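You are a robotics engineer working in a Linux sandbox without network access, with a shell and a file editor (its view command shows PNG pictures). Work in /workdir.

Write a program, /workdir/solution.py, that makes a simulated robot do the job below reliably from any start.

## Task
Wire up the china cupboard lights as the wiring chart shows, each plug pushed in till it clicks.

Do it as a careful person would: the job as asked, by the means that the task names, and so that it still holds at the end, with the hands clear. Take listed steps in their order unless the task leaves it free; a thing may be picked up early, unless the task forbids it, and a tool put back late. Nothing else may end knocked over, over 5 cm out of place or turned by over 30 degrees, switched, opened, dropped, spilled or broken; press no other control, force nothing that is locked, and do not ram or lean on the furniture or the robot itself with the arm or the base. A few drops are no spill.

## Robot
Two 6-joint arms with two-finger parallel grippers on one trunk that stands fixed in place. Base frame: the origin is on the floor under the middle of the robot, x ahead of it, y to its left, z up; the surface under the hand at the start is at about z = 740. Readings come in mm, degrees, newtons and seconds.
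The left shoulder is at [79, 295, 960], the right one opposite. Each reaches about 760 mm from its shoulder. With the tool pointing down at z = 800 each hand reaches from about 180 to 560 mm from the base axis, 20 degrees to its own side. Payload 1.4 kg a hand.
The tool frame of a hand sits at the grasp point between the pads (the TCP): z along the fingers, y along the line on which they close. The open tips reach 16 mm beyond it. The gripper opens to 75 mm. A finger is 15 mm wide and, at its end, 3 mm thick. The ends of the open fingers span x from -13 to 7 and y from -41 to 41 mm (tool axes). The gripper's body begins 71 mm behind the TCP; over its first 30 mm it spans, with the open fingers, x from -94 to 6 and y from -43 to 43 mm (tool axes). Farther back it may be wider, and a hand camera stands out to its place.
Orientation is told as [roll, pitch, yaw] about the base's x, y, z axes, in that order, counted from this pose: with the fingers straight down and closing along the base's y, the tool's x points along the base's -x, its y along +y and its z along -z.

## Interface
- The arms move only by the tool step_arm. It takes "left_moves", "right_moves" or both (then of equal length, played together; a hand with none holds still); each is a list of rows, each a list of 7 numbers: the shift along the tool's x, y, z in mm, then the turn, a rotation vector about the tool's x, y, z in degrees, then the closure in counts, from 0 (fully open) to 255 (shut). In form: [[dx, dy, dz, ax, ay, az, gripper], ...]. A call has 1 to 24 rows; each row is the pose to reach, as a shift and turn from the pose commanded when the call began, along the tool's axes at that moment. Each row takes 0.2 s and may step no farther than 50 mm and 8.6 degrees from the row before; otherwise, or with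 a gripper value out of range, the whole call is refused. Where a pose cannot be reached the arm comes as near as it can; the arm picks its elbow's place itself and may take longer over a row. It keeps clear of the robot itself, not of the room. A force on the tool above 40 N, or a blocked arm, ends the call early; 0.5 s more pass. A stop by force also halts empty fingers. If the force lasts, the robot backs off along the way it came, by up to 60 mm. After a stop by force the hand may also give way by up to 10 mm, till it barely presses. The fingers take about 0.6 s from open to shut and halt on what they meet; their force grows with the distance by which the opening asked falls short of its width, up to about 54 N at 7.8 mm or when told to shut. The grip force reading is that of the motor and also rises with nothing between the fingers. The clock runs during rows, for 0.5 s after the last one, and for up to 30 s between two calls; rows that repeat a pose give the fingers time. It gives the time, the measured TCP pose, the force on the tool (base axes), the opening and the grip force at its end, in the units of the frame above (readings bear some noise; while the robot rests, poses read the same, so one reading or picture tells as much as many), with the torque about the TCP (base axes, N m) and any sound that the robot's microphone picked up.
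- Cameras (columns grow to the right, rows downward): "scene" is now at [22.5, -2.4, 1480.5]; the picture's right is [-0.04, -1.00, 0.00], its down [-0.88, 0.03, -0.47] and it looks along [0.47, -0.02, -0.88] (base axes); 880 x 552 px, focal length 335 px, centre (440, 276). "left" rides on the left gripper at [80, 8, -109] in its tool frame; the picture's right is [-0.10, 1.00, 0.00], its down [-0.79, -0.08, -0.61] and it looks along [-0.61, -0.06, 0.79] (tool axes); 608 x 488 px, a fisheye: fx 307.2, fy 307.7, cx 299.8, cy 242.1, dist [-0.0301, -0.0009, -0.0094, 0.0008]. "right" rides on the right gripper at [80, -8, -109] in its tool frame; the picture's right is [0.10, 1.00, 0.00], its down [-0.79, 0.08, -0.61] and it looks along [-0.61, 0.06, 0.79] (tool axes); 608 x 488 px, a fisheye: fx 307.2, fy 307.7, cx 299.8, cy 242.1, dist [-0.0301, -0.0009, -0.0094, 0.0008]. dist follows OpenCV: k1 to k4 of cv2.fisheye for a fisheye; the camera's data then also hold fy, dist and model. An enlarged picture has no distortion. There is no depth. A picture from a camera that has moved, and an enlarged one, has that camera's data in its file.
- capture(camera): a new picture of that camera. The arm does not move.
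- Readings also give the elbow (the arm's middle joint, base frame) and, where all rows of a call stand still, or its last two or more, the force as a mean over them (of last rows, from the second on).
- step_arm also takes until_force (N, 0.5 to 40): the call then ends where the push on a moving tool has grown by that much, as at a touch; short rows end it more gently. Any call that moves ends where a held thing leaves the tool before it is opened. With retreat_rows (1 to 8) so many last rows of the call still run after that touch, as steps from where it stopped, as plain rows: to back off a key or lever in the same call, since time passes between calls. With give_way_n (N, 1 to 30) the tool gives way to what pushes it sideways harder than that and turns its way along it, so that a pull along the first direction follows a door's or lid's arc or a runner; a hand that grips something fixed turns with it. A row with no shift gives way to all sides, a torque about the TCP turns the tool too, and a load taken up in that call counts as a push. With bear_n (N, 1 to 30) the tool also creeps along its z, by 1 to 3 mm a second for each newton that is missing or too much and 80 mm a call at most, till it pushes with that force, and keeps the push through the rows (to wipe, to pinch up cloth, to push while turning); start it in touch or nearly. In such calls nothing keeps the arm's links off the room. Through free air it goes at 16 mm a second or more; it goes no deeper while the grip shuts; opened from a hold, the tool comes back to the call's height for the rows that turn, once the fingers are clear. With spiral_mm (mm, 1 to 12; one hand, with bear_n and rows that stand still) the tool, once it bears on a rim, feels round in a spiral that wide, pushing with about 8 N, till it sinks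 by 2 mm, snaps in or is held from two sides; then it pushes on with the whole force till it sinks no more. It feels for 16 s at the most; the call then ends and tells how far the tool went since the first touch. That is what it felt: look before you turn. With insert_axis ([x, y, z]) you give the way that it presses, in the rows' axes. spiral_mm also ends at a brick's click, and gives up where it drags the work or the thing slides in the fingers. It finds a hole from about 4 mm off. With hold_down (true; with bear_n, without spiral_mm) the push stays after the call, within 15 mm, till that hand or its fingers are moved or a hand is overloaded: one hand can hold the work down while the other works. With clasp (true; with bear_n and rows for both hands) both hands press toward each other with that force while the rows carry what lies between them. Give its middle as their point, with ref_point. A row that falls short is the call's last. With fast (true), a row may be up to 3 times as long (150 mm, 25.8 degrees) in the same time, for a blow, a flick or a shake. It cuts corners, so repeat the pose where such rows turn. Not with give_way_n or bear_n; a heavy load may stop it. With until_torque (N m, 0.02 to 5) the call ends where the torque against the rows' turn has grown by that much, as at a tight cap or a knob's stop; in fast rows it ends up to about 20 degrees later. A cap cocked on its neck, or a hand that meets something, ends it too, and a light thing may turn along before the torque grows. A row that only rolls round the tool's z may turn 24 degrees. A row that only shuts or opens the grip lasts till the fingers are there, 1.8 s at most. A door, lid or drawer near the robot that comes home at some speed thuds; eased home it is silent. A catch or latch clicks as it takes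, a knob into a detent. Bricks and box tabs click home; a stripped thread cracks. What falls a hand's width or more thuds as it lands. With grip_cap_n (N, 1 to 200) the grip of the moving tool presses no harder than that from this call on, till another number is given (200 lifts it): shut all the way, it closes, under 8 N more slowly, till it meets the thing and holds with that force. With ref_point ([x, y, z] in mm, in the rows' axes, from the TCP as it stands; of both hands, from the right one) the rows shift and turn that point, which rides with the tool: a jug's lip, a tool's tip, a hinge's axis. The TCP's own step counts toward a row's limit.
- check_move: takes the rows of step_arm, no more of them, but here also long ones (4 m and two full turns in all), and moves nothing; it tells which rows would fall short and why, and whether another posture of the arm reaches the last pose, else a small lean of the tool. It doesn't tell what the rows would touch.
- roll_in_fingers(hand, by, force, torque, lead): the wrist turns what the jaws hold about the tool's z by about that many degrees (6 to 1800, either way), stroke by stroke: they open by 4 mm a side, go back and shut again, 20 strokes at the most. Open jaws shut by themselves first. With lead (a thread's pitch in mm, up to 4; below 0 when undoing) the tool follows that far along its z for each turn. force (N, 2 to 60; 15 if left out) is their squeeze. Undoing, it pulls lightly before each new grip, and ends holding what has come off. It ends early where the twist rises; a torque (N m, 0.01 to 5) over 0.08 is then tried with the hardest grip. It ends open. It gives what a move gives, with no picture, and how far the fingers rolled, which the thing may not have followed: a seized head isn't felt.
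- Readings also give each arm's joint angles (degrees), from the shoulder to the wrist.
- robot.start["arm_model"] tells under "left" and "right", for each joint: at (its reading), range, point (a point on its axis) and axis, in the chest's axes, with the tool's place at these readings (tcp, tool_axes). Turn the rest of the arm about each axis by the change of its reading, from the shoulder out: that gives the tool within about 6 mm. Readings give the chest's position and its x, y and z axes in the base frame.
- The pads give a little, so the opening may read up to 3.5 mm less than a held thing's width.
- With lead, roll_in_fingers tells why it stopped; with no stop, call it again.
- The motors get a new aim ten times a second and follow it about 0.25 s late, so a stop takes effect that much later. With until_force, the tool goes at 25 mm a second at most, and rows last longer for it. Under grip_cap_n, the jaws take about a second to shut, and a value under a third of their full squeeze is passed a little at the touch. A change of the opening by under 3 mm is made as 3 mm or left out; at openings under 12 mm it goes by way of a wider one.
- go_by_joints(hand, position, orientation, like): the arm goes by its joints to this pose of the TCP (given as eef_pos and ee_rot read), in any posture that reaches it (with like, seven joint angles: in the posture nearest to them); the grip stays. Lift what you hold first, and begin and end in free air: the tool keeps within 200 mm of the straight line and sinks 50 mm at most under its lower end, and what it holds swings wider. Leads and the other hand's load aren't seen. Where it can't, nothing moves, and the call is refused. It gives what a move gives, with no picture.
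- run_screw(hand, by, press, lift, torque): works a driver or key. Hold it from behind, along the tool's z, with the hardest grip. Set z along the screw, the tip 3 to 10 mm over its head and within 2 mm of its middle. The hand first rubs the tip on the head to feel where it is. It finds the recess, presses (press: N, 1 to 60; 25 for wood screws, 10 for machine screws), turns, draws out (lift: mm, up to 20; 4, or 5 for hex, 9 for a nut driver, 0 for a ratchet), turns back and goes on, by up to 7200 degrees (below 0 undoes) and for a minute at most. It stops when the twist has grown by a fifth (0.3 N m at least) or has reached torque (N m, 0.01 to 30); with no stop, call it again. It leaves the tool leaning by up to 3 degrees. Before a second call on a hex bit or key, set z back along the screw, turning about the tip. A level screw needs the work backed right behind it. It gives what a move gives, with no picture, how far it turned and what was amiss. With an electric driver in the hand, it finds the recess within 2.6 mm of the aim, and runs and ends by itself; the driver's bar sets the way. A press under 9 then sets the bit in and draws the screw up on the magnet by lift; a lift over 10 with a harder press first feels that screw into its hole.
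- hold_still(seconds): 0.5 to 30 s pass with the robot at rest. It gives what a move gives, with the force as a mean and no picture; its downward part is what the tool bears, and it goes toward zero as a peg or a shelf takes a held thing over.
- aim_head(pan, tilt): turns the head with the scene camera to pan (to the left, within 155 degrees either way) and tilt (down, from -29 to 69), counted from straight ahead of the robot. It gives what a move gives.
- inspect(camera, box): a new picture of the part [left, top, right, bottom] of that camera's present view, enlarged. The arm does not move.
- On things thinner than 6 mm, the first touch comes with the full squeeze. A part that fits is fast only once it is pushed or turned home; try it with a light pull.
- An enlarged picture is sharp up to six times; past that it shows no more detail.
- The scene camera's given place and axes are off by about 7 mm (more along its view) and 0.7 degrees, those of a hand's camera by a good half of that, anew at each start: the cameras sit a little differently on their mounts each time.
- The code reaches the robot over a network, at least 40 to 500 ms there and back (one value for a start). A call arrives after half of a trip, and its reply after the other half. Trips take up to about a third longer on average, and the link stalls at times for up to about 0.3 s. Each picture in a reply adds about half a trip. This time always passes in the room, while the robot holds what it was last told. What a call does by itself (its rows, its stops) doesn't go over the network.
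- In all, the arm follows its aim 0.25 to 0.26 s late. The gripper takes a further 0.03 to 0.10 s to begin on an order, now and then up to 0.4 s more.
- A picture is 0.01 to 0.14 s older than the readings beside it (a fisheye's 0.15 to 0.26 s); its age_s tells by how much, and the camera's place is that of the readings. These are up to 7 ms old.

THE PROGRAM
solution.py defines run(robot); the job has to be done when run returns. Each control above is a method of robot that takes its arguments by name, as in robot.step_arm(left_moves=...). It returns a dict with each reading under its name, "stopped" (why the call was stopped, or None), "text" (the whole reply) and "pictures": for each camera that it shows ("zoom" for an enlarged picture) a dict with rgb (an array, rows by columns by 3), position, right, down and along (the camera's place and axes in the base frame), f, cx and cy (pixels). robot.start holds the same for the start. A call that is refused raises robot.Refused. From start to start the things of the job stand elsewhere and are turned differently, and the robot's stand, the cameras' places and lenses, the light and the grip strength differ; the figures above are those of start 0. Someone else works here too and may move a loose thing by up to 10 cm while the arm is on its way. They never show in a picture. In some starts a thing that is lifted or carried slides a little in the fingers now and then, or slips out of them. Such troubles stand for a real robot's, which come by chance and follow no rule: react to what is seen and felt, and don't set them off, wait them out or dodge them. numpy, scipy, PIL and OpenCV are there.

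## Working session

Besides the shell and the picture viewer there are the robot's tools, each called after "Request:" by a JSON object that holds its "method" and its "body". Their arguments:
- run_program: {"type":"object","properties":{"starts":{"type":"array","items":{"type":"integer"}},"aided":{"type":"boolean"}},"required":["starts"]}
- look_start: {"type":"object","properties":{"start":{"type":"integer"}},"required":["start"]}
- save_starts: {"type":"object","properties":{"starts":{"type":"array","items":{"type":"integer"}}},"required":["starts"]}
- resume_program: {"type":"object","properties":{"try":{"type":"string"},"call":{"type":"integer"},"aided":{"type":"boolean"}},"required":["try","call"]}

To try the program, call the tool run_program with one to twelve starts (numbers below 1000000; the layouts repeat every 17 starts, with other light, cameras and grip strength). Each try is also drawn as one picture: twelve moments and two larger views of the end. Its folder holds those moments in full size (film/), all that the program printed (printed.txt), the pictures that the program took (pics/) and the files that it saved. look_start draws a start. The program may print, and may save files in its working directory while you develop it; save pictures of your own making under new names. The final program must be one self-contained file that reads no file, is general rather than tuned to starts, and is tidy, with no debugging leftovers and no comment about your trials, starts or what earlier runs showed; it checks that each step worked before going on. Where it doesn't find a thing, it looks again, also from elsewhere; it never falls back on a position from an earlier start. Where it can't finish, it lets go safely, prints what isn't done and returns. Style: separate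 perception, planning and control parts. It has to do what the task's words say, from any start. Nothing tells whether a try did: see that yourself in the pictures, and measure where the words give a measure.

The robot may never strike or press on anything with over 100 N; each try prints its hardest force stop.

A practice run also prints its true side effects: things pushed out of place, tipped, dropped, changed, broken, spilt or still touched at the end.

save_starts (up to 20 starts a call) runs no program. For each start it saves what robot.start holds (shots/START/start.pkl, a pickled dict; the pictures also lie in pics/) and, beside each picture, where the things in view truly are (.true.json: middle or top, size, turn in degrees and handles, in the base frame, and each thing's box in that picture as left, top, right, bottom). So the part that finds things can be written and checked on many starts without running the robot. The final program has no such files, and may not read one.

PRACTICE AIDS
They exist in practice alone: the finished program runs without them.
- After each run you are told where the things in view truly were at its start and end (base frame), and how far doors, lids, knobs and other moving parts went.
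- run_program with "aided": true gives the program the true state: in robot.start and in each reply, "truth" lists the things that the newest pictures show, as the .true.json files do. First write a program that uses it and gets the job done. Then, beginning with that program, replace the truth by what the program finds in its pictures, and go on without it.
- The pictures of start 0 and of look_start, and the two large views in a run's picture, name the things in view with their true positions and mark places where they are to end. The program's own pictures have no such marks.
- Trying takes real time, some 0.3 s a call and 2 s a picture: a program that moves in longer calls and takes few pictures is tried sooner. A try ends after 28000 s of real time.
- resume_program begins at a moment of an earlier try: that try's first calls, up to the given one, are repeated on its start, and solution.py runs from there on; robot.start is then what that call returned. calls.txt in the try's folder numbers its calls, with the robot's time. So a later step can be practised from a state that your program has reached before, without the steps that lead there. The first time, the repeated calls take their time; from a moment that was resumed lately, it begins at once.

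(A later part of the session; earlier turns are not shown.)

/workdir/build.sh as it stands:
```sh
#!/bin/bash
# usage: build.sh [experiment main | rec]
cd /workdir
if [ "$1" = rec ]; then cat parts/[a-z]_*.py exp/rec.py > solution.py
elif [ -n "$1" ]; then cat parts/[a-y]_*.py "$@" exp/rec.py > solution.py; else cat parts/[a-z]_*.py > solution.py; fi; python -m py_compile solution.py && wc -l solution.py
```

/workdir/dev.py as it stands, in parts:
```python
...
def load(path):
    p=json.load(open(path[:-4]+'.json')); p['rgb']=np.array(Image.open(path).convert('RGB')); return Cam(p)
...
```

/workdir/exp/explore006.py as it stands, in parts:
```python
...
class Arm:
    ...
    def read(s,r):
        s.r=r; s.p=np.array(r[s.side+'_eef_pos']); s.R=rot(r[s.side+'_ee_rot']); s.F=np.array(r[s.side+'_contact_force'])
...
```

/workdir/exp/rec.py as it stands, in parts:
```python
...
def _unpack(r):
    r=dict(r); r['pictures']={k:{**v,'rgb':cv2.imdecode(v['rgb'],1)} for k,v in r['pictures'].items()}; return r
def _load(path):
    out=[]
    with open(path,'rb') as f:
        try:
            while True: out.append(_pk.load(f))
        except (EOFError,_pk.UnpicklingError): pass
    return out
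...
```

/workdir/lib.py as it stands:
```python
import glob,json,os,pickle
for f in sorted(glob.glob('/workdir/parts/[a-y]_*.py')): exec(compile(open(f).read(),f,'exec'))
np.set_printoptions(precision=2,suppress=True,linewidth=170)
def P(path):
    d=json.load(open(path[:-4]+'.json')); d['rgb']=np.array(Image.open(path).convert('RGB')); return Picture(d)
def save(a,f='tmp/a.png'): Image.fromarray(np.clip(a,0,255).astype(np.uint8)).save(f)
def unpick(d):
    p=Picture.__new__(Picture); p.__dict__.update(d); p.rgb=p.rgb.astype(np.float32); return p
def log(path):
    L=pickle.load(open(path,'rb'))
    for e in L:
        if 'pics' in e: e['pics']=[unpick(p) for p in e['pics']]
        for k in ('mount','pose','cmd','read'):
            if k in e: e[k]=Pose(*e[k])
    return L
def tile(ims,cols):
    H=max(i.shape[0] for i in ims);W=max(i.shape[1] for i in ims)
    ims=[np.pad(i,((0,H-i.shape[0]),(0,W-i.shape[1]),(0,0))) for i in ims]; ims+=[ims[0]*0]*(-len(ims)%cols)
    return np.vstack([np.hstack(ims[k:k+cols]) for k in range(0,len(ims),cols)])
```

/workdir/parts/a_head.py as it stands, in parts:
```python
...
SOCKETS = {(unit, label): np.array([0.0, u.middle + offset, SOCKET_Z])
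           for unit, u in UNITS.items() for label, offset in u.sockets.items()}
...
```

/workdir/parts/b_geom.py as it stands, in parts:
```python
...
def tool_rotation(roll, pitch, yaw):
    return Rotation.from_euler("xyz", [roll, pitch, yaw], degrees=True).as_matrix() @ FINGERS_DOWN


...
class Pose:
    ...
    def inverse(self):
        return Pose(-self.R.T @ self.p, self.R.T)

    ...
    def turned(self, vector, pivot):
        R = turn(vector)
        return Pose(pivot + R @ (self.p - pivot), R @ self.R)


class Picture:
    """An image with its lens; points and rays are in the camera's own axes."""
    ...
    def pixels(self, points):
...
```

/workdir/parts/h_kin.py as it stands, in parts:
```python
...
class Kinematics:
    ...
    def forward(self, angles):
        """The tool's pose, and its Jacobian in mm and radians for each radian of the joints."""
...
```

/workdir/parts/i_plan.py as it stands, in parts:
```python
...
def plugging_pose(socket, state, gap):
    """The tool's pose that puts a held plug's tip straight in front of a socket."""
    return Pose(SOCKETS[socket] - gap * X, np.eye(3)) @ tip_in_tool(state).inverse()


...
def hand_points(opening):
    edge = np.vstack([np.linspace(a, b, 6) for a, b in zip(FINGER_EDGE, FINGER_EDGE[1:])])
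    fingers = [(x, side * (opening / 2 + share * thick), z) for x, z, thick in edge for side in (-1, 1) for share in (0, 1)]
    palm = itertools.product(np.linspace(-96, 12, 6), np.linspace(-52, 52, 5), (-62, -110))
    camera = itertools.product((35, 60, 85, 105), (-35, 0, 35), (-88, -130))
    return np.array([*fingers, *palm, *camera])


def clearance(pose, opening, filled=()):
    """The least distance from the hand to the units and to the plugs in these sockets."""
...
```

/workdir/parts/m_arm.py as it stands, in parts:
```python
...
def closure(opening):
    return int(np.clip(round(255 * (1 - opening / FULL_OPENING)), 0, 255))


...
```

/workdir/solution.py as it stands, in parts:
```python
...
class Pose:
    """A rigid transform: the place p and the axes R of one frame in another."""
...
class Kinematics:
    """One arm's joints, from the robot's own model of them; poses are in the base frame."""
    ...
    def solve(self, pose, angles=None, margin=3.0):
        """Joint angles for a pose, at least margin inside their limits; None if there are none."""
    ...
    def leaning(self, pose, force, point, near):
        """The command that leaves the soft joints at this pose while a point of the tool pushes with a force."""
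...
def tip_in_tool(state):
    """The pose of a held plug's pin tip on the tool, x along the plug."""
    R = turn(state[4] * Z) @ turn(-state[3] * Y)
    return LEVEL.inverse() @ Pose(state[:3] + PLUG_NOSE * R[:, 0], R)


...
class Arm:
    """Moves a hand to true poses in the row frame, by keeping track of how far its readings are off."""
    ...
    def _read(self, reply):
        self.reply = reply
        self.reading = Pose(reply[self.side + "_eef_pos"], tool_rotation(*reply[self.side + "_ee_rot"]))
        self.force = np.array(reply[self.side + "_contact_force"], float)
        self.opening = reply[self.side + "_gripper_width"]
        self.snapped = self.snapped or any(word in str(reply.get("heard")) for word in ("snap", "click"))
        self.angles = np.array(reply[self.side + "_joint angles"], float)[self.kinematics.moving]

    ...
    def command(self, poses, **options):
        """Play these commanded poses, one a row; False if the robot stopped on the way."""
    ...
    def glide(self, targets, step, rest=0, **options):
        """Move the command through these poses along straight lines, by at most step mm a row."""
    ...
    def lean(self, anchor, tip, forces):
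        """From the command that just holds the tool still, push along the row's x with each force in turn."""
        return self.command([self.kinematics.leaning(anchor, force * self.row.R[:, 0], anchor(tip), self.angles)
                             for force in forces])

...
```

View /workdir/start0/pics/000_scene.png

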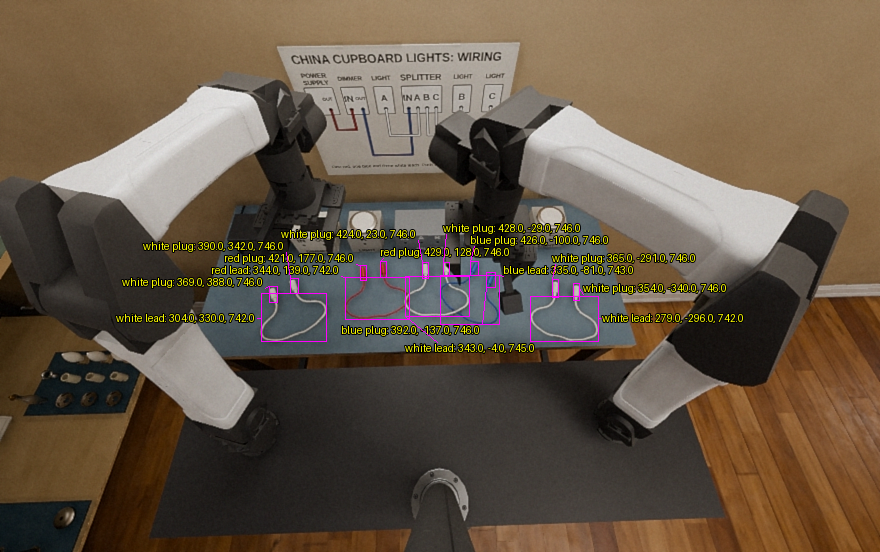

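```bash
cd /workdir && cat > tmp/q.py <<'E'
exec(open('lib.py').read())
src=open('exp/rec.py').read().split('_run=run')[0]; exec(src)
import sys
for run,a,b in (('014_start4',56,67),('014_start0',228,243),('014_start0',30,41)):
    T=_load(f'runs/{run}/tape.pkl'); print(run)
    for n in range(a,min(b,len(T))):
        name,kw,r=T[n]
        if name!='step_arm': continue
        side='left' if 'left_moves' in kw else 'right'
        print(n,len(kw[side+'_moves']),np.array(kw[side+'_moves'][-1][:6]),r[side+'_eef_pos'],r[side+'_ee_rot'],r[side+'_contact_force'],r[side+'_joint angles'],r.get('heard'),r['stopped'])
print(T[33][2]['text'])
T=_load('runs/014_start4/tape.pkl'); print(T[-1][2]['text'])
E
python tmp/q.py
```

```text
014_start4
58 3 [-4.3 -0.3  2.   0.   0.   0. ] [504.4, -385.6, 783.3] [0.6, -28.1, -1.7] [-1.6, -0.2, -0.8] [-12.0, 37.2, 0.0, 104.2, 11.0, 84.5, -9.2] None None
59 6 [-44.6  -1.4  -2.5   0.3  -8.9  -1.2] [507.3, -385.8, 783.8] [0.5, -28.5, -1.7] [-5.3, 0.1, 0.3] [-12.0, 37.4, 0.0, 103.8, 10.8, 84.6, -9.1] None None
62 5 [-36.3  -1.1  -0.8   0.2  -7.1  -1. ] [509.3, -385.8, 784.3] [0.4, -28.8, -1.8] [-5.8, 0.3, -1.7] [-11.9, 37.5, 0.0, 103.6, 10.5, 84.7, -8.9] None None
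63 5 [-36.7  -1.2  -0.2   0.2  -7.1  -1.1] [511.6, -386.1, 784.3] [0.4, -29.4, -1.6] [-13.3, 0.4, -1.3] [-11.9, 37.6, 0.0, 103.7, 9.7, 84.6, -9.0] None None
64 5 [-37.1  -1.2   0.5   0.2  -7.1  -1.1] [513.0, -386.1, 784.8] [0.4, -29.9, -1.6] [-14.8, -0.2, -1.6] [-11.9, 37.6, 0.0, 103.7, 9.3, 84.5, -9.0] None None
65 5 [-37.4  -1.2   1.2   0.1  -7.1  -1.2] [515.9, -386.2, 785.3] [0.4, -30.6, -1.4] [-16.3, -0.1, -1.7] [-11.9, 37.7, 0.0, 103.7, 8.4, 84.4, -9.0] None None
66 5 [-37.6  -1.3   1.9   0.1  -7.   -1.3] [511.5, -385.9, 783.0] [0.5, -29.6, -2.0] [1.0, 0.8, -4.1] [-11.9, 37.7, 0.0, 103.9, 9.2, 84.7, -8.6] snap stopped in row 5 (right hand): the arm was blocked; the commanded pose is now the measured one
014_start0
230 2 [-0.1 -1.  -0.1  0.2  0.3  0.2] [451.9, -53.0, 788.9] [-1.2, -28.6, 2.2] [-0.6, -1.0, -0.9] [35.4, 40.0, 0.0, 97.2, 18.9, 106.2, 30.0] None None
233 3 [-4.5  0.2  2.8  0.   0.   0. ] [454.7, -52.3, 788.9] [-1.1, -28.2, 2.1] [-1.6, -1.0, 0.3] [35.1, 40.6, 0.0, 95.8, 20.0, 105.9, 30.0] None None
234 6 [-39.    3.4  -0.5  -0.7  -7.5   2.9] [458.2, -52.5, 789.2] [-1.3, -28.5, 2.1] [-5.2, -0.3, 1.3] [34.9, 40.9, 0.0, 95.3, 19.9, 106.1, 29.7] None None
237 5 [-31.5   2.7   0.6  -0.4  -5.9   2.5] [460.1, -52.9, 789.4] [-1.2, -28.9, 1.8] [-9.2, -0.1, -0.3] [34.8, 41.0, 0.0, 95.3, 19.4, 106.3, 29.7] None None
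238 5 [-31.8   2.7   1.3  -0.4  -5.9   2.7] [462.5, -53.1, 789.6] [-1.2, -29.4, 1.9] [-14.5, -1.1, 0.7] [34.7, 41.0, 0.0, 95.3, 18.9, 106.5, 29.5] None None
239 5 [-32.    2.7   1.9  -0.3  -5.9   2.8] [464.0, -53.5, 790.1] [-1.0, -29.6, 1.6] [-15.8, 0.7, -2.2] [34.6, 41.0, 0.0, 95.3, 18.7, 106.5, 29.6] None None
240 5 [-32.1   2.8   2.6  -0.2  -5.8   3. ] [466.1, -53.7, 790.5] [-1.1, -30.0, 1.6] [-20.0, -1.3, -2.4] [34.5, 41.1, 0.0, 95.2, 18.4, 106.8, 29.5] None None
241 5 [-32.1   2.8   3.2  -0.1  -5.8   3.1] [470.8, -54.0, 790.5] [-0.6, -30.9, 0.8] [-24.4, -0.8, -1.7] [34.2, 41.3, 0.0, 95.2, 17.3, 107.0, 29.6] snap None
242 12 [164.3 -46.5 -66.6   2.2  35.1 -16.7] [464.4, -52.6, 788.9] [-1.4, -28.2, 2.6] [-1.4, 0.3, 2.9] [34.4, 42.1, 0.0, 93.2, 20.9, 105.7, 28.9] None None
014_start0
30 2 [ 1.3  0.6  0.3 -0.2 -0.   0.1] [445.1, 55.3, 806.9] [-7.4, -32.4, 6.1] [0.5, -1.9, -0.5] [34.6, 32.5, 0.0, 107.4, 9.9, 104.4, 34.7] None None
33 3 [-3.2 -0.3  2.8  0.   0.   0. ] [447.3, 56.7, 805.3] [-7.3, -32.3, 6.2] [-1.2, 0.9, 0.4] [34.3, 33.1, 0.0, 106.9, 9.9, 104.4, 34.5] None None
34 6 [-38.3  -7.6   0.3   1.3  -7.3  -2.7] [454.2, 57.7, 806.9] [-7.2, -33.5, 6.6] [-4.3, -0.2, -1.0] [34.0, 33.4, 0.0, 106.4, 9.2, 105.2, 34.2] None None
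37 5 [-30.9  -6.2   1.3   0.9  -5.8  -2.4] [456.8, 58.7, 807.9] [-7.2, -34.0, 7.0] [-8.2, 0.5, -0.9] [33.9, 33.4, 0.0, 106.3, 9.0, 105.6, 34.2] None None
38 5 [-31.   -6.2   1.9   0.9  -5.8  -2.5] [460.0, 59.8, 808.9] [-7.2, -34.6, 7.5] [-9.4, -0.2, -4.9] [33.7, 33.5, 0.0, 106.1, 8.7, 106.0, 34.3] None None
39 5 [-31.2  -6.2   2.5   0.8  -5.8  -2.7] [464.0, 60.5, 809.2] [-7.5, -35.4, 8.0] [-13.8, 0.7, -2.1] [33.5, 33.6, 0.0, 106.2, 7.6, 106.4, 34.3] snap None
40 8 [109.9  36.  -31.   -3.7  23.3   9.8] [459.2, 56.5, 806.1] [-6.6, -33.4, 6.1] [-1.2, 0.5, 1.0] [33.8, 34.6, 0.0, 104.5, 10.2, 105.2, 33.7] None None
clock: 51.7
left_eef_pos: [447.3, 56.7, 805.3]
left_ee_rot: [-7.3, -32.3, 6.2]
left_contact_force: [-1.2, 0.9, 0.4]
left_ft_torque: [-0.02, 0.0, 0.02]
left_gripper_width: 11.4
left_finger_force: 54.3
left_joint angles: [34.3, 33.1, 0.0, 106.9, 9.9, 104.4, 34.5]
left_elbow: [196.1, 208.0, 1181.0]
right_eef_pos: [230.4, -488.7, 976.4]
right_ee_rot: [-0.3, 0.2, -0.1]
right_contact_force: [-0.3, 0.5, -1.7]
right_ft_torque: [-0.04, 0.02, -0.03]
right_gripper_width: 74.9
right_finger_force: 0.1
right_joint angles: [-41.2, 2.9, 0.0, 102.5, 74.6, 90.3, -41.1]
right_elbow: [84.9, -322.0, 1224.0]
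left joints allow a turn about the tool's z of: [160.0, -80.0]
chest position: [0.1, 0.2, 960.0]
chest axes: [[1.0, 0.0, 0.0], [0.0, 1.0, 0.0], [0.0, 0.0, 1.0]]
head pan, tilt: [-0.1, 59.9]
clock: 102.2
left_eef_pos: [230.3, 490.8, 978.9]
left_ee_rot: [0.3, 0.3, 0.3]
left_contact_force: [-0.4, -0.4, -0.4]
left_ft_torque: [-0.01, 0.01, 0.01]
left_gripper_width: 75.0
left_finger_force: 0.0
left_joint angles: [-41.4, 3.2, 0.0, 101.6, 75.2, 90.4, -41.1]
left_elbow: [86.0, 322.9, 1224.0]
right_eef_pos: [511.5, -385.9, 783.0]
right_ee_rot: [0.5, -29.6, -2.0]
right_contact_force: [1.0, 0.8, -4.1]
right_ft_torque: [0.03, 0.2, 0.01]
right_gripper_width: 11.5
right_finger_force: 57.0
right_joint angles: [-11.9, 37.7, 0.0, 103.9, 9.2, 84.7, -8.6]
right_elbow: [238.0, -336.9, 1168.9]
right joints allow a turn about the tool's z of: [130.0, -110.0]
chest position: [0.1, -0.1, 960.0]
chest axes: [[1.0, 0.0003, -0.0001], [-0.0003, 1.0, 0.0001], [0.0001, -0.0001, 1.0]]
head pan, tilt: [0.1, 60.1]
heard: snap
stops so far: 1
stopped in row 5 (right hand): the arm was blocked; the commanded pose is now the measured one
```

```bash
cd /workdir && cat > exp/block.py <<'E'

import pickle
np.set_printoptions(precision=1,suppress=True,linewidth=170)
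def run(robot):
    s0=pickle.load(open('/workdir/runs/014_start4/tape.pkl','rb'))[2]
    chest = Pose(s0["chest position"], np.array(s0["chest axes"]).T)
    arm=Arm.__new__(Arm); arm.robot,arm.side=robot,'right'; arm.kinematics=Kinematics(s0['arm_model']['right'],chest)
    arm.row=Pose(np.zeros(3),np.eye(3)); arm.snapped=False; arm._read(robot.start); arm.commanded=arm.reading; arm.closure=255
    anchor=arm.reading; pin=tip_in_tool(np.array([5.5,0,-9.4,0,0])).p
    def show(tag):
        q=arm.kinematics.solve(arm.commanded,arm.angles,-90)
        print(tag,arm.reply['clock'],arm.force,arm.reading.p,'lag',round(np.linalg.norm(arm.commanded.p-arm.reading.p)),None if q is None else q-arm.angles,arm.reply['stopped'])
    arm.lean(anchor,pin,[4,8,12,16,20,20]); show(20)
    for f in np.arange(21,40,1.0):
        ok=arm.lean(anchor,pin,[f,f,f]); show(f)
        if not ok: break
    arm.glide([anchor],30,rest=2); show('back')
    for top in (28,32,36):
        ok=arm.lean(anchor,pin,[*np.arange(4,top+1,4),*np.arange(top-4,-1,-4)]); show(('pulse',top))
        arm.glide([anchor],30,rest=2)
    ok=arm.lean(anchor,pin,[*np.arange(4,33,4)]); show(('up',32))
    arm.glide([anchor],30,rest=2)
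E
cat parts/[a-y]_*.py exp/block.py > solution.py
```

```text
(no output)
```

Request:
{"method": "resume_program", "body": {"try": "014_start4", "call": 66}}

```text
start 4: the program ran to its end; ended at 125 s after 12 calls; force stops 0; side effects: cl lead b is still touched; picture: runs/015_start4/film.png
truly, at the start (base frame, mm): red lead middle [374.0, 127.0, 744.0]; red plug middle [460.0, 134.0, 746.0], turned -102.0 degrees; red plug middle [450.0, 84.0, 747.0], turned -104.0 degrees; blue lead middle [388.0, -229.0, 742.0]; blue plug middle [473.0, -243.0, 746.0], turned -116.0 degrees; blue plug middle [452.0, -288.0, 746.0], turned -116.0 degrees; white lead middle [296.0, 284.0, 742.0]; white plug middle [373.0, 322.0, 746.0], turned -81.0 degrees; white plug middle [381.0, 273.0, 746.0], turned -81.0 degrees; white lead middle [390.0, 25.0, 742.0]; white plug middle [475.0, 34.0, 746.0], turned -100.0 degrees; white plug middle [466.0, -14.0, 746.0], turned -101.0 degrees; white lead middle [397.0, -371.0, 742.0]; white plug middle [484.0, -366.0, 746.0], turned -104.0 degrees; white plug middle [472.0, -414.0, 746.0], turned -103.0 degrees
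truly, at the end (base frame, mm): red lead middle [374.0, 127.0, 744.0]; red plug middle [460.0, 134.0, 746.0], turned -102.0 degrees; red plug middle [450.0, 84.0, 747.0], turned -104.0 degrees; blue lead middle [388.0, -229.0, 742.0]; blue plug middle [473.0, -243.0, 746.0], turned -116.0 degrees; blue plug middle [452.0, -288.0, 746.0], turned -116.0 degrees; white lead middle [296.0, 284.0, 742.0]; white plug middle [373.0, 322.0, 746.0], turned -81.0 degrees; white plug middle [381.0, 273.0, 746.0], turned -81.0 degrees; white lead middle [390.0, 25.0, 742.0]; white plug middle [475.0, 34.0, 746.0], turned -100.0 degrees; white plug middle [466.0, -14.0, 746.0], turned -101.0 degrees; white lead middle [424.0, -372.0, 757.0]; white plug middle [484.0, -365.0, 747.0], turned -105.0 degrees; white plug middle [520.0, -390.0, 781.0], turned -90.0 degrees
20 104.3 [-19.9   1.5  -4.8] [ 517.6 -386.1  784.8] lag 174 [  1.3  -2.7  -5.3 -25.8  -3.2   0.4] None
21.0 105.8 [-22.8  -0.1  -2.2] [ 518.3 -385.9  785.1] lag 183 [  1.4  -2.8  -5.7 -26.8  -3.4   0.3] None
22.0 107.4 [ 0.8  0.5 -3.3] [ 511.7 -385.8  782.9] lag 0 [ 0.  -0.   0.  -0.1  0.1 -0. ] stopped in row 3 (right hand): the arm was blocked; the commanded pose is now the measured one
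back 108.9 [ 1.   0.1 -1.3] [ 512.  -385.9  782.9] lag 0 [ 0.2  0.1 -0.2  0.4  0.2 -0.1] None
('pulse', 28) 111.5 [-0.7  0.4 -3.6] [ 511.8 -385.8  782.8] lag 0 [ 0.   0.1 -0.1  0.   0.   0.1] stopped in row 9 (right hand): the arm was blocked; the commanded pose is now the measured one
('pulse', 32) 115.5 [-0.7  0.2 -5.1] [ 512.7 -385.4  784.7] lag 0 [ 0.1  0.1 -0.1  0.1  0.1  0.1] stopped in row 9 (right hand): the arm was blocked; the commanded pose is now the measured one
('pulse', 36) 119.6 [ 0.4 -0.1 -5.2] [ 513.9 -385.4  786.9] lag 0 [ 0.   0.1 -0.3  0.1  0.   0.1] stopped in row 9 (right hand): the arm was blocked; the commanded pose is now the measured one
('up', 32) 123.7 [-2.6  0.8 -4.8] [ 512.9 -385.9  787.7] lag 0 [ 0.   0.  -0.1 -0.  -0.   0. ] stopped in row 8 (right hand): the arm was blocked; the commanded pose is now the measured one
```

```bash
cd /workdir && python - <<'E'
s=open('exp/block.py').read()
i=s.index("    arm.lean(anchor,pin,[4,8,12,16,20,20]); show(20)")
s=s[:i]+'''    def lean(fs,**o):
        return arm.command([arm.kinematics.leaning(anchor, f * X, anchor(pin), arm.angles) for f in fs],**o)
    lean([4,8,12,16,19,19]); show(19)
    lean([28],fast=True); show(28); print(arm.reply['right_ft_torque'],arm.reply['right_ee_rot'])
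    arm.glide([anchor],30,rest=2); show('back')
    lean([4,8,12,16,19,19]); show(19)
    lean([32,32,19,19],fast=True); show('p32')
    arm.glide([anchor],30,rest=2); show('back')
    lean([4,8,12,16,19,19]); show(19)
    lean([32,19,19],fast=True); show('p32 short')
    arm.glide([anchor],30,rest=2); show('back')
    lean([12,25,38,50],fast=True); show(50)
    arm.glide([anchor],30,rest=2); show('back')
'''
open('exp/block2.py','w').write(s)
E
cat parts/[a-y]_*.py exp/block2.py > solution.py; python - <<'E'
import pickle
s0=pickle.load(open('/workdir/runs/014_start4/tape.pkl','rb'))[2]
print(s0['arm_model']['right'])
E
```

```text
{'at': [-39.43, 4.0, 0.0, 88.72, 86.83, 90.59, -39.19], 'range': [[-148.0, 173.0], [-88.0, 118.0], [0.0, 0.0], [2.0, 175.0], [-88.0, 88.0], [2.0, 178.0], [-118.0, 118.0]], 'point': [[60.0, -300.0, -40.9], [75.5, -312.7, 0.0], [75.5, -312.7, 0.0], [89.7, -324.4, 263.4], [280.9, -481.6, 311.6], [311.9, -507.1, 237.9], [281.3, -482.5, 202.3]], 'axis': [[0.0, 0.0, 1.0], [0.6352, 0.7724, 0.0], [0.0, 0.0, 0.0], [0.6352, 0.7724, 0.0], [0.6352, 0.7724, 0.0], [-0.7724, 0.6351, -0.0077], [-0.0005, -0.0128, -0.9999]], 'slides': [False, False, False, False, False, False, False], 'tcp': [237.3, -484.0, 71.4], 'tool_axes': [[-1.0, 0.0043, 0.0005], [0.0043, 0.9999, -0.0128], [-0.0005, -0.0128, -0.9999]]}
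```

Request:
{"method": "resume_program", "body": {"try": "014_start4", "call": 66}}

```text
start 4: the program ran to its end; ended at 122 s after 11 calls; force stops 0; side effects: cl lead b is still touched; picture: runs/016_start4/film.png
truly, at the start (base frame, mm): red lead middle [374.0, 127.0, 744.0]; red plug middle [460.0, 134.0, 746.0], turned -102.0 degrees; red plug middle [450.0, 84.0, 747.0], turned -104.0 degrees; blue lead middle [388.0, -229.0, 742.0]; blue plug middle [473.0, -243.0, 746.0], turned -116.0 degrees; blue plug middle [452.0, -288.0, 746.0], turned -116.0 degrees; white lead middle [296.0, 284.0, 742.0]; white plug middle [373.0, 322.0, 746.0], turned -81.0 degrees; white plug middle [381.0, 273.0, 746.0], turned -81.0 degrees; white lead middle [390.0, 25.0, 742.0]; white plug middle [475.0, 34.0, 746.0], turned -100.0 degrees; white plug middle [466.0, -14.0, 746.0], turned -101.0 degrees; white lead middle [397.0, -371.0, 742.0]; white plug middle [484.0, -366.0, 746.0], turned -104.0 degrees; white plug middle [472.0, -414.0, 746.0], turned -103.0 degrees
truly, at the end (base frame, mm): red lead middle [374.0, 127.0, 744.0]; red plug middle [460.0, 134.0, 746.0], turned -102.0 degrees; red plug middle [450.0, 84.0, 747.0], turned -104.0 degrees; blue lead middle [388.0, -229.0, 742.0]; blue plug middle [473.0, -243.0, 746.0], turned -116.0 degrees; blue plug middle [452.0, -288.0, 746.0], turned -116.0 degrees; white lead middle [296.0, 284.0, 742.0]; white plug middle [373.0, 322.0, 746.0], turned -81.0 degrees; white plug middle [381.0, 273.0, 746.0], turned -81.0 degrees; white lead middle [390.0, 25.0, 742.0]; white plug middle [475.0, 34.0, 746.0], turned -100.0 degrees; white plug middle [466.0, -14.0, 746.0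], turned -101.0 degrees; white lead middle [424.0, -372.0, 758.0]; white plug middle [484.0, -365.0, 747.0], turned -105.0 degrees; white plug middle [520.0, -390.0, 781.0], turned -90.0 degrees
19 104.3 [-18.    0.   -1.3] [ 517.6 -386.1  784.6] lag 165 [  1.2  -2.4  -5.4 -24.   -3.1   0.3] None
28 105.8 [-0.9  0.5 -4.8] [ 512.3 -385.6  783.8] lag 0 [ 0.   0.1 -0.2 -0.  -0.   0.1] stopped in row 1 (right hand): the arm was blocked; the commanded pose is now the measured one
[0.0, 0.12, 0.02] [0.4, -29.7, -2.0]
back 107.3 [-2.4 -0.9  4. ] [ 512.1 -385.9  782.8] lag 0 [ 0.1  0.1 -0.1  0.3 -0.   0. ] None
19 109.4 [-18.9  -1.8   2.3] [ 518.1 -385.8  784.6] lag 165 [  1.1  -2.3  -5.8 -23.4  -3.3   0.2] None
p32 110.9 [-2.5  0.8 -1.4] [ 512.2 -385.9  783.9] lag 0 [ 0.1  0.1 -0.1  0.  -0.   0. ] stopped in row 3 (right hand): the arm was blocked; the commanded pose is now the measured one
back 112.4 [-2.5 -0.2  4. ] [ 512.6 -385.8  783. ] lag 1 [ 0.1  0.2 -0.3  0.5 -0.   0. ] None
19 114.5 [-17.7  -1.5   0.5] [ 517.9 -385.9  785.1] lag 165 [  1.1  -2.2  -6.1 -22.9  -3.2   0.3] None
p32 short 116.0 [-20.   -0.1   3.1] [ 518.  -386.   784.8] lag 165 [  1.1  -2.2  -6.1 -22.9  -3.2   0.3] None
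back 118.5 [-3.  -0.2  0.4] [ 512.6 -385.4  783. ] lag 1 [ 0.1  0.2 -0.8  1.3  0.2  0. ] None
50 120.6 [ 6.4 -1.3 -5.2] [ 511.5 -385.5  788. ] lag 0 [-0.   0.1 -0.  -0.1 -0.1  0. ] stopped in row 4 (right hand): the arm was blocked; the commanded pose is now the measured one
back 122.1 [-1.3  1.3 -0.6] [ 511.5 -386.7  788.4] lag 5 [-0.   2.1 -3.2  3.7 -0.3  0.4] None
```

```bash
cd /workdir && cat > tmp/q.py <<'E'
exec(open('lib.py').read())
s0=pickle.load(open('runs/014_start4/tape.pkl','rb'))[2]
chest = Pose(s0["chest position"], np.array(s0["chest axes"]).T)
K={s:Kinematics(s0['arm_model'][s],chest) for s in ('left','right')}
hold=np.array([11,0,-11,0,0.]); pin=tip_in_tool(hold).p
rolls=(-60,-50,-40,-30,-20,0,20,30,40,50,60)
print(rolls)
for rx,ry in ((535,-90),(485,10),(535,10),(485,-140)):
  print(rx,ry)
  row=Pose([rx,ry,740],np.eye(3))
  for sock in SOCKETS:
    for s in K:
        out=[]
        for r in rolls:
            p=plugging_pose(sock,hold,-9.5).turned(r*X,SOCKETS[sock]); pb=row@p
            q=K[s].solve(pb)
            if q is None: out.append(' --'); continue
            t,J=K[s].forward(q); tau=J.T@np.r_[X,np.cross(pb(pin)-pb.p,X)]/1000
            out.append('%3d'%(4.75/np.abs(tau[3:]).max()))
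        if any(o!=' --' for o in out): print('%-22s'%(sock,),s[0],*out)
for r in rolls:
    p=plugging_pose(('splitter','A'),hold,-9.5).turned(r*X,SOCKETS['splitter','A'])
    print(r,round(clearance(p,12),1),round(clearance(p,24,[('splitter','B'),('splitter','IN')]),1),round(clearance(p,12,[('splitter','B'),('splitter','IN')]),1),p(hand_points(12))[:,2].min().round())
p=row@plugging_pose(('splitter','C'),hold,-9.5)
E
python tmp/q.py
```

```text
(-60, -50, -40, -30, -20, 0, 20, 30, 40, 50, 60)
535 -90
('supply', 'OUT')      l  32  27  24  22  20  19  20  22  24  27  32
('dimmer', 'IN')       l  33  27  24  22  20  20  21  23  25  28  33
('dimmer', 'IN')       r  --  --  --  --  --  --  --  --  31  30  29
('dimmer', 'OUT')      l  34  28  24  22  21  20  22  24  26  30  35
('dimmer', 'OUT')      r  --  --  --  --  --  --  --  31  32  31  29
('light A', 'A')       l  35  30  26  23  22  22  24  26  29  --  --
('light A', 'A')       r  --  --  --  --  --  26  26  27  30  33  30
('splitter', 'IN')     l  31  33  28  26  25  25  --  --  --  --  --
('splitter', 'IN')     r  --  --  --  27  25  23  23  24  27  31  33
('splitter', 'A')      l  30  33  30  27  26  26  --  --  --  --  --
('splitter', 'A')      r  --  --  29  26  24  22  22  23  26  30  35
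('splitter', 'B')      l  30  32  31  29  27  --  --  --  --  --  --
('splitter', 'B')      r  --  32  28  25  23  21  21  23  25  29  35
('splitter', 'C')      l  29  31  33  30  28  --  --  --  --  --  --
('splitter', 'C')      r  36  30  27  24  22  20  21  22  24  28  34
('light B', 'B')       l  28  29  --  --  --  --  --  --  --  --  --
('light B', 'B')       r  33  28  24  22  21  19  20  22  24  27  32
('light C', 'C')       r  33  27  24  22  20  20  21  23  25  29  34
485 10
('supply', 'OUT')      l  36  30  26  24  22  20  21  22  24  27  33
('dimmer', 'IN')       l  33  28  24  22  20  19  20  22  24  27  32
('dimmer', 'IN')       r  --  --  --  --  --  --  --  --  --  --  28
('dimmer', 'OUT')      l  32  27  24  22  20  19  21  22  25  28  33
('dimmer', 'OUT')      r  --  --  --  --  --  --  --  --  30  29  28
('light A', 'A')       l  34  28  24  22  21  20  22  24  27  31  37
('light A', 'A')       r  --  --  --  --  --  --  31  33  31  30  29
('splitter', 'IN')     l  34  30  26  24  23  23  25  28  31  36  --
('splitter', 'IN')     r  --  --  --  --  --  27  27  29  31  32  30
('splitter', 'A')      l  32  31  27  25  24  24  27  29  33  --  --
('splitter', 'A')      r  --  --  --  --  29  26  26  27  29  33  31
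('splitter', 'B')      l  31  33  29  26  25  25  28  31  --  --  --
('splitter', 'B')      r  --  --  --  30  27  25  24  26  28  32  32
('splitter', 'C')      l  30  32  30  28  26  27  --  --  --  --  --
('splitter', 'C')      r  --  --  32  28  26  23  23  24  27  31  33
('light B', 'B')       l  29  30  32  32  31  --  --  --  --  --  --
('light B', 'B')       r  38  32  27  25  23  21  21  22  24  28  34
('light C', 'C')       l  28  29  --  --  --  --  --  --  --  --  --
('light C', 'C')       r  32  28  24  22  20  19  20  22  24  27  32
535 10
('supply', 'OUT')      l  34  29  26  23  21  20  20  22  24  27  33
('dimmer', 'IN')       l  32  27  24  22  20  19  20  22  24  27  32
('dimmer', 'OUT')      l  32  27  24  22  20  19  20  22  24  28  32
('dimmer', 'OUT')      r  --  --  --  --  --  --  --  --  --  29  28
('light A', 'A')       l  34  28  24  22  21  20  22  24  26  30  35
('light A', 'A')       r  --  --  --  --  --  --  --  31  32  31  29
('splitter', 'IN')     l  35  30  26  23  22  22  24  26  29  --  --
('splitter', 'IN')     r  --  --  --  --  --  26  26  27  30  33  30
('splitter', 'A')      l  33  31  27  24  23  23  25  27  --  --  --
('splitter', 'A')      r  --  --  --  --  --  25  25  26  28  33  31
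('splitter', 'B')      l  32  32  28  25  24  24  --  --  --  --  --
('splitter', 'B')      r  --  --  --  --  26  23  24  25  27  31  32
('splitter', 'C')      l  31  33  29  27  25  25  --  --  --  --  --
('splitter', 'C')      r  --  --  --  27  25  22  23  24  26  30  34
('light B', 'B')       l  29  31  33  30  29  --  --  --  --  --  --
('light B', 'B')       r  36  30  26  24  22  20  21  22  24  28  34
('light C', 'C')       l  28  --  --  --  --  --  --  --  --  --  --
('light C', 'C')       r  32  27  24  22  20  19  20  22  24  27  32
485 -140
('supply', 'OUT')      l  32  27  24  22  20  19  21  22  25  28  33
('supply', 'OUT')      r  --  --  --  --  --  --  --  --  30  29  28
('dimmer', 'IN')       l  34  28  24  22  21  20  22  24  27  31  37
('dimmer', 'IN')       r  --  --  --  --  --  --  31  33  31  30  29
('dimmer', 'OUT')      l  35  28  25  23  22  21  24  26  29  33  41
('dimmer', 'OUT')      r  --  --  --  --  --  29  29  31  33  31  29
('light A', 'A')       l  32  32  28  25  24  24  27  30  --  --  --
('light A', 'A')       r  --  --  --  --  29  26  25  27  29  33  31
('splitter', 'IN')     l  30  32  32  29  28  28  --  --  --  --  --
('splitter', 'IN')     r  --  36  31  27  25  22  22  24  26  30  35
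('splitter', 'A')      l  29  31  33  31  29  29  --  --  --  --  --
('splitter', 'A')      r  41  33  29  26  24  21  22  23  25  29  35
('splitter', 'B')      l  29  30  32  32  31  --  --  --  --  --  --
('splitter', 'B')      r  38  32  27  25  23  21  21  22  24  28  34
('splitter', 'C')      l  28  30  31  32  33  --  --  --  --  --  --
('splitter', 'C')      r  35  30  26  24  22  20  20  22  24  27  33
('light B', 'B')       l  28  29  --  --  --  --  --  --  --  --  --
('light B', 'B')       r  32  27  24  22  20  19  20  22  24  28  32
('light C', 'C')       r  34  28  24  22  21  21  23  25  27  31  38
-60 0.0 0.0 0.0 24.0
-50 0.0 0.0 0.0 29.0
-40 3.1 2.0 3.1 30.0
-30 5.8 4.9 5.8 30.0
-20 7.0 6.8 7.0 31.0
0 7.5 7.5 7.5 34.0
20 7.0 6.8 7.0 31.0
30 5.8 4.9 5.8 30.0
40 3.1 1.8 3.1 30.0
50 0.0 0.0 0.0 29.0
60 0.0 0.0 0.0 24.0
```

```bash
cd /workdir && cat > tmp/q2.py <<'E'
exec(open('lib.py').read())
src=open('exp/rec.py').read().split('_run=run')[0]; exec(src)
T=_load('runs/014_start0/tape.pkl')
ims=[]
for n in (231,232,235,236):
    r=_unpack(T[n][2]); print(T[n][0],[ (k,v['rgb'].shape) for k,v in r['pictures'].items()])
    ims+= [cv2.resize(v['rgb'],(608,488) if k!='zoom' else (488,488)) for k,v in r['pictures'].items()]
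save(tile(ims,2))
E
python tmp/q2.py
```

```text
capture [('right', (488, 608, 3))]
inspect [('zoom', (608, 608, 3))]
capture [('right', (488, 608, 3))]
inspect [('zoom', (608, 608, 3))]
```

View /workdir/tmp/a.png

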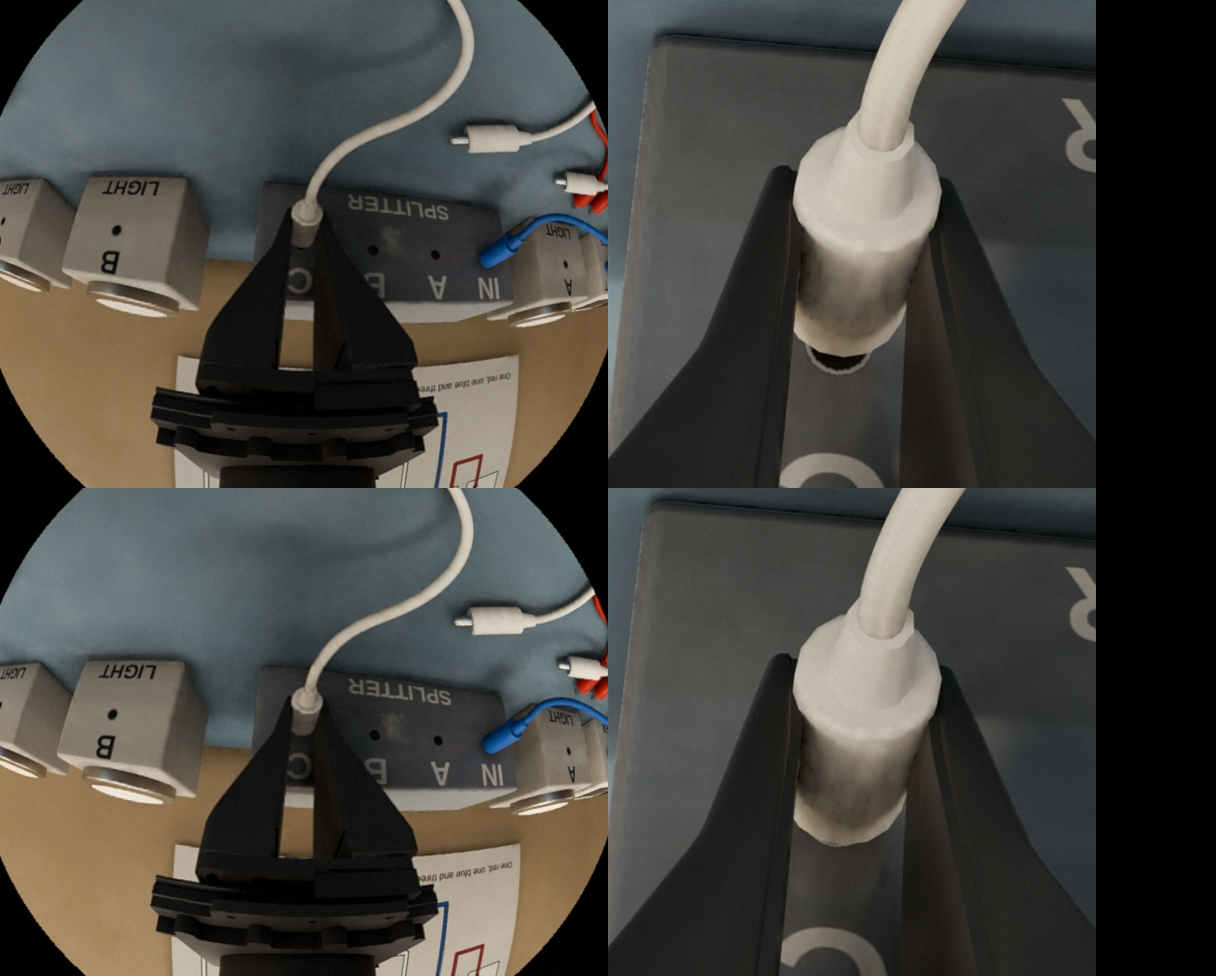

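```bash
cd /workdir && cat > exp/side.py <<'E'

def run(robot):
    L,R=Arm(robot,'left'),Arm(robot,'right')
    L.glide([Pose([300,130,900],tool_rotation(0,-40,-80))],40)
    R.closure=closure(13)
    R.glide([Pose([420,-130,900],tool_rotation(0,-38,0))],40,rest=2)
    robot.capture(camera='left')
    robot.inspect(camera='left',box=[120,40,480,400])
E
./build.sh exp/side.py
```

```text
1331 solution.py
```

Request:
{"method": "run_program", "body": {"starts": [4]}}

```text
start 4: the program ran to its end; ended at 8 s after 4 calls; force stops 0; side effects: none; picture: runs/017_start4/film.png
truly, at the start (base frame, mm): red lead middle [374.0, 127.0, 744.0]; red plug middle [460.0, 134.0, 746.0], turned -102.0 degrees; red plug middle [450.0, 84.0, 747.0], turned -104.0 degrees; blue lead middle [388.0, -229.0, 742.0]; blue plug middle [473.0, -243.0, 746.0], turned -116.0 degrees; blue plug middle [452.0, -288.0, 746.0], turned -116.0 degrees; white lead middle [296.0, 284.0, 742.0]; white plug middle [373.0, 322.0, 746.0], turned -81.0 degrees; white plug middle [381.0, 273.0, 746.0], turned -81.0 degrees; white lead middle [390.0, 25.0, 742.0]; white plug middle [475.0, 34.0, 746.0], turned -100.0 degrees; white plug middle [466.0, -14.0, 746.0], turned -101.0 degrees; white lead middle [397.0, -371.0, 742.0]; white plug middle [484.0, -366.0, 746.0], turned -104.0 degrees; white plug middle [472.0, -414.0, 746.0], turned -103.0 degrees
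truly, at the end (base frame, mm): red lead middle [374.0, 127.0, 744.0]; red plug middle [460.0, 134.0, 746.0], turned -102.0 degrees; red plug middle [450.0, 84.0, 747.0], turned -104.0 degrees; blue lead middle [388.0, -229.0, 742.0]; blue plug middle [473.0, -243.0, 746.0], turned -116.0 degrees; blue plug middle [452.0, -288.0, 746.0], turned -116.0 degrees; white lead middle [296.0, 284.0, 742.0]; white plug middle [373.0, 322.0, 746.0], turned -81.0 degrees; white plug middle [381.0, 273.0, 746.0], turned -81.0 degrees; white lead middle [390.0, 25.0, 742.0]; white plug middle [475.0, 34.0, 746.0], turned -100.0 degrees; white plug middle [466.0, -14.0, 746.0], turned -101.0 degrees; white lead middle [397.0, -371.0, 742.0]; white plug middle [484.0, -366.0, 746.0], turned -104.0 degrees; white plug middle [472.0, -414.0, 746.0], turned -103.0 degrees
```

```bash
cd /workdir && cat > tmp/q2.py <<'E'
exec(open('lib.py').read())
src=open('exp/rec.py').read().split('_run=run')[0]; exec(src)
T=_load('runs/017_start4/tape.pkl')
r=T[2][2]; tool=Pose(r['right_eef_pos'],tool_rotation(*r['right_ee_rot']))
ims=[]
for n in (3,4):
    p=Picture(list(_unpack(T[n][2])['pictures'].values())[0]); im=cv2.resize(p.rgb,None,fx=1.3,fy=1.3)*1.6
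    for q in p.pixels(p.stated_pose.inverse()(tool(hand_points(13)))): cv2.circle(im,tuple((q*1.3).round().astype(int).tolist()),1,(255,255,0),-1)
    for q in p.pixels(p.stated_pose.inverse()(tool([[80,-8,-109],[0,0,0]]))): cv2.circle(im,tuple((q*1.3).round().astype(int).tolist()),3,(255,0,0),-1)
    ims.append(im)
save(tile(ims,2))
E
python tmp/q2.py
```

```text
(no output)
```

View /workdir/tmp/a.png

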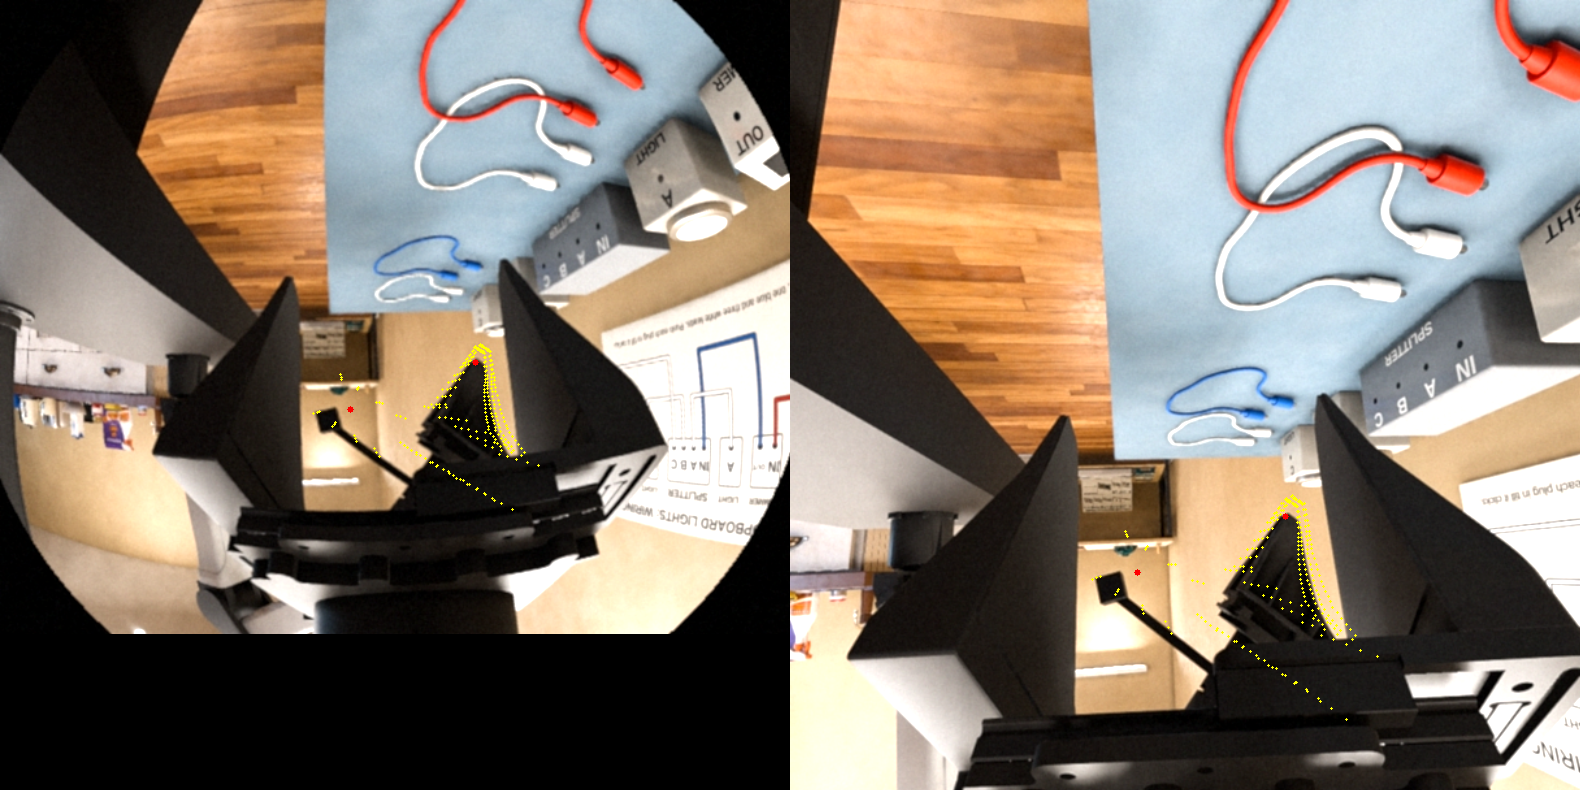

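```bash
cd /workdir && ls shots shots/0 shots/0/pics | head -50 | tr '\n' ' '; python -c "
import json;d=json.load(open('/workdir/shots/0/pics/000_scene.true.json'));print(str(d)[:900])"; cat t_trace.py | head -40
```

```text
shots: 0 1 10 11 12 13 14 15 16 2 3 4 5 6 7 8 9  shots/0: pics start.pkl  shots/0/pics: 000_left.json 000_left.png 000_left.true.json 000_right.json 000_right.png 000_right.true.json 000_scene.json 000_scene.png 000_scene.true.json {'time_s': 0.0, 'things': [{'name': 'red lead', 'centre': [344.0, 139.0, 742.0], 'corners': [[307.0, 116.0, 742.0], [354.0, 65.0, 742.0], [401.0, 173.0, 746.0], [330.0, 212.0, 742.0]], 'top_z': 746.0, 'box': [345, 277, 409, 319]}, {'name': 'red plug', 'centre': [421.0, 177.0, 746.0], 'size': [13.0, 13.0, 46.0], 'yaw': -80.0, 'tilt': 90, 'foot_top_z': [740.0, 753.0], 'box': [360, 265, 366, 280]}, {'name': 'red plug', 'centre': [429.0, 128.0, 746.0], 'size': [13.0, 13.0, 46.0], 'yaw': -81.0, 'tilt': 90, 'foot_top_z': [740.0, 753.0], 'box': [380, 261, 386, 277]}, {'name': 'blue lead', 'centre': [335.0, -81.0, 743.0], 'corners': [[289.0, -79.0, 742.0], [294.0, -144.0, 742.0], [407.0, -91.0, 746.0], [368.0, -15.0, 747.0]], 'top_z': 747.0, 'box': [440, 275, 499, 324]}, {'name': 'blue plug', 'centre': [426.0, -100.0, 746.0], 'size': [13.0, 13.0, 46.0], 'yaw': -116.0, 'tilt': 90, 'foot_top_z': [
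from lib import *
import time
rows=[]
for s in [0,1,2,3,5,6,7,8,9,10,11,12]:
    pics=[P(f) for f in sorted(glob.glob(f'runs/005_start{s}/pics/*zoom.png'))]
    row=Pose([530,-80,740],np.eye(3))
    g=row.inverse()@pics[0].stated_pose
    cam,cov,good=locate_camera(pics,g,g.p,[60,120,15,.6,.6,3],(200,110))
    tv=TopView(pics,cam,(-340,-480),(20,580))
    im=(tv.rgb*(0.7+0.6*tv.table[...,None])).clip(0,255).astype(np.uint8).copy()
    out=[]; t=time.time()
    for c in COLOURS:
        pl=sorted(tv.plugs(c),key=lambda p:-p.middle[1])
        for p in pl[::2]:
            o=[q for q in pl if q is not p]; cs=sorted(trace_cords(tv,p,o),key=lambda c:c.cost)
            out.append('%s %.0f/%.0f L%d'%(c[0],cs[0].cost,cs[1].cost if len(cs)>1 else 0,len(cs[0].path)*4))
            for q in cs[0].path: cv2.circle(im,tuple(np.round(q-tv.corner).astype(int)[::-1]),1,(0,200,0),-1)
        out.append('n%d %.2f'%(len(pl),min(p.score for p in pl)))
    tb=np.argwhere(tv.table)
    print(s,out,tb.min(0)+tv.corner,tb.max(0)+tv.corner,round(time.time()-t,1))
    rows.append(cv2.resize(im[::-1,::-1],None,fx=.62,fy=.62,interpolation=cv2.INTER_AREA))
save(tile(rows,3))
```

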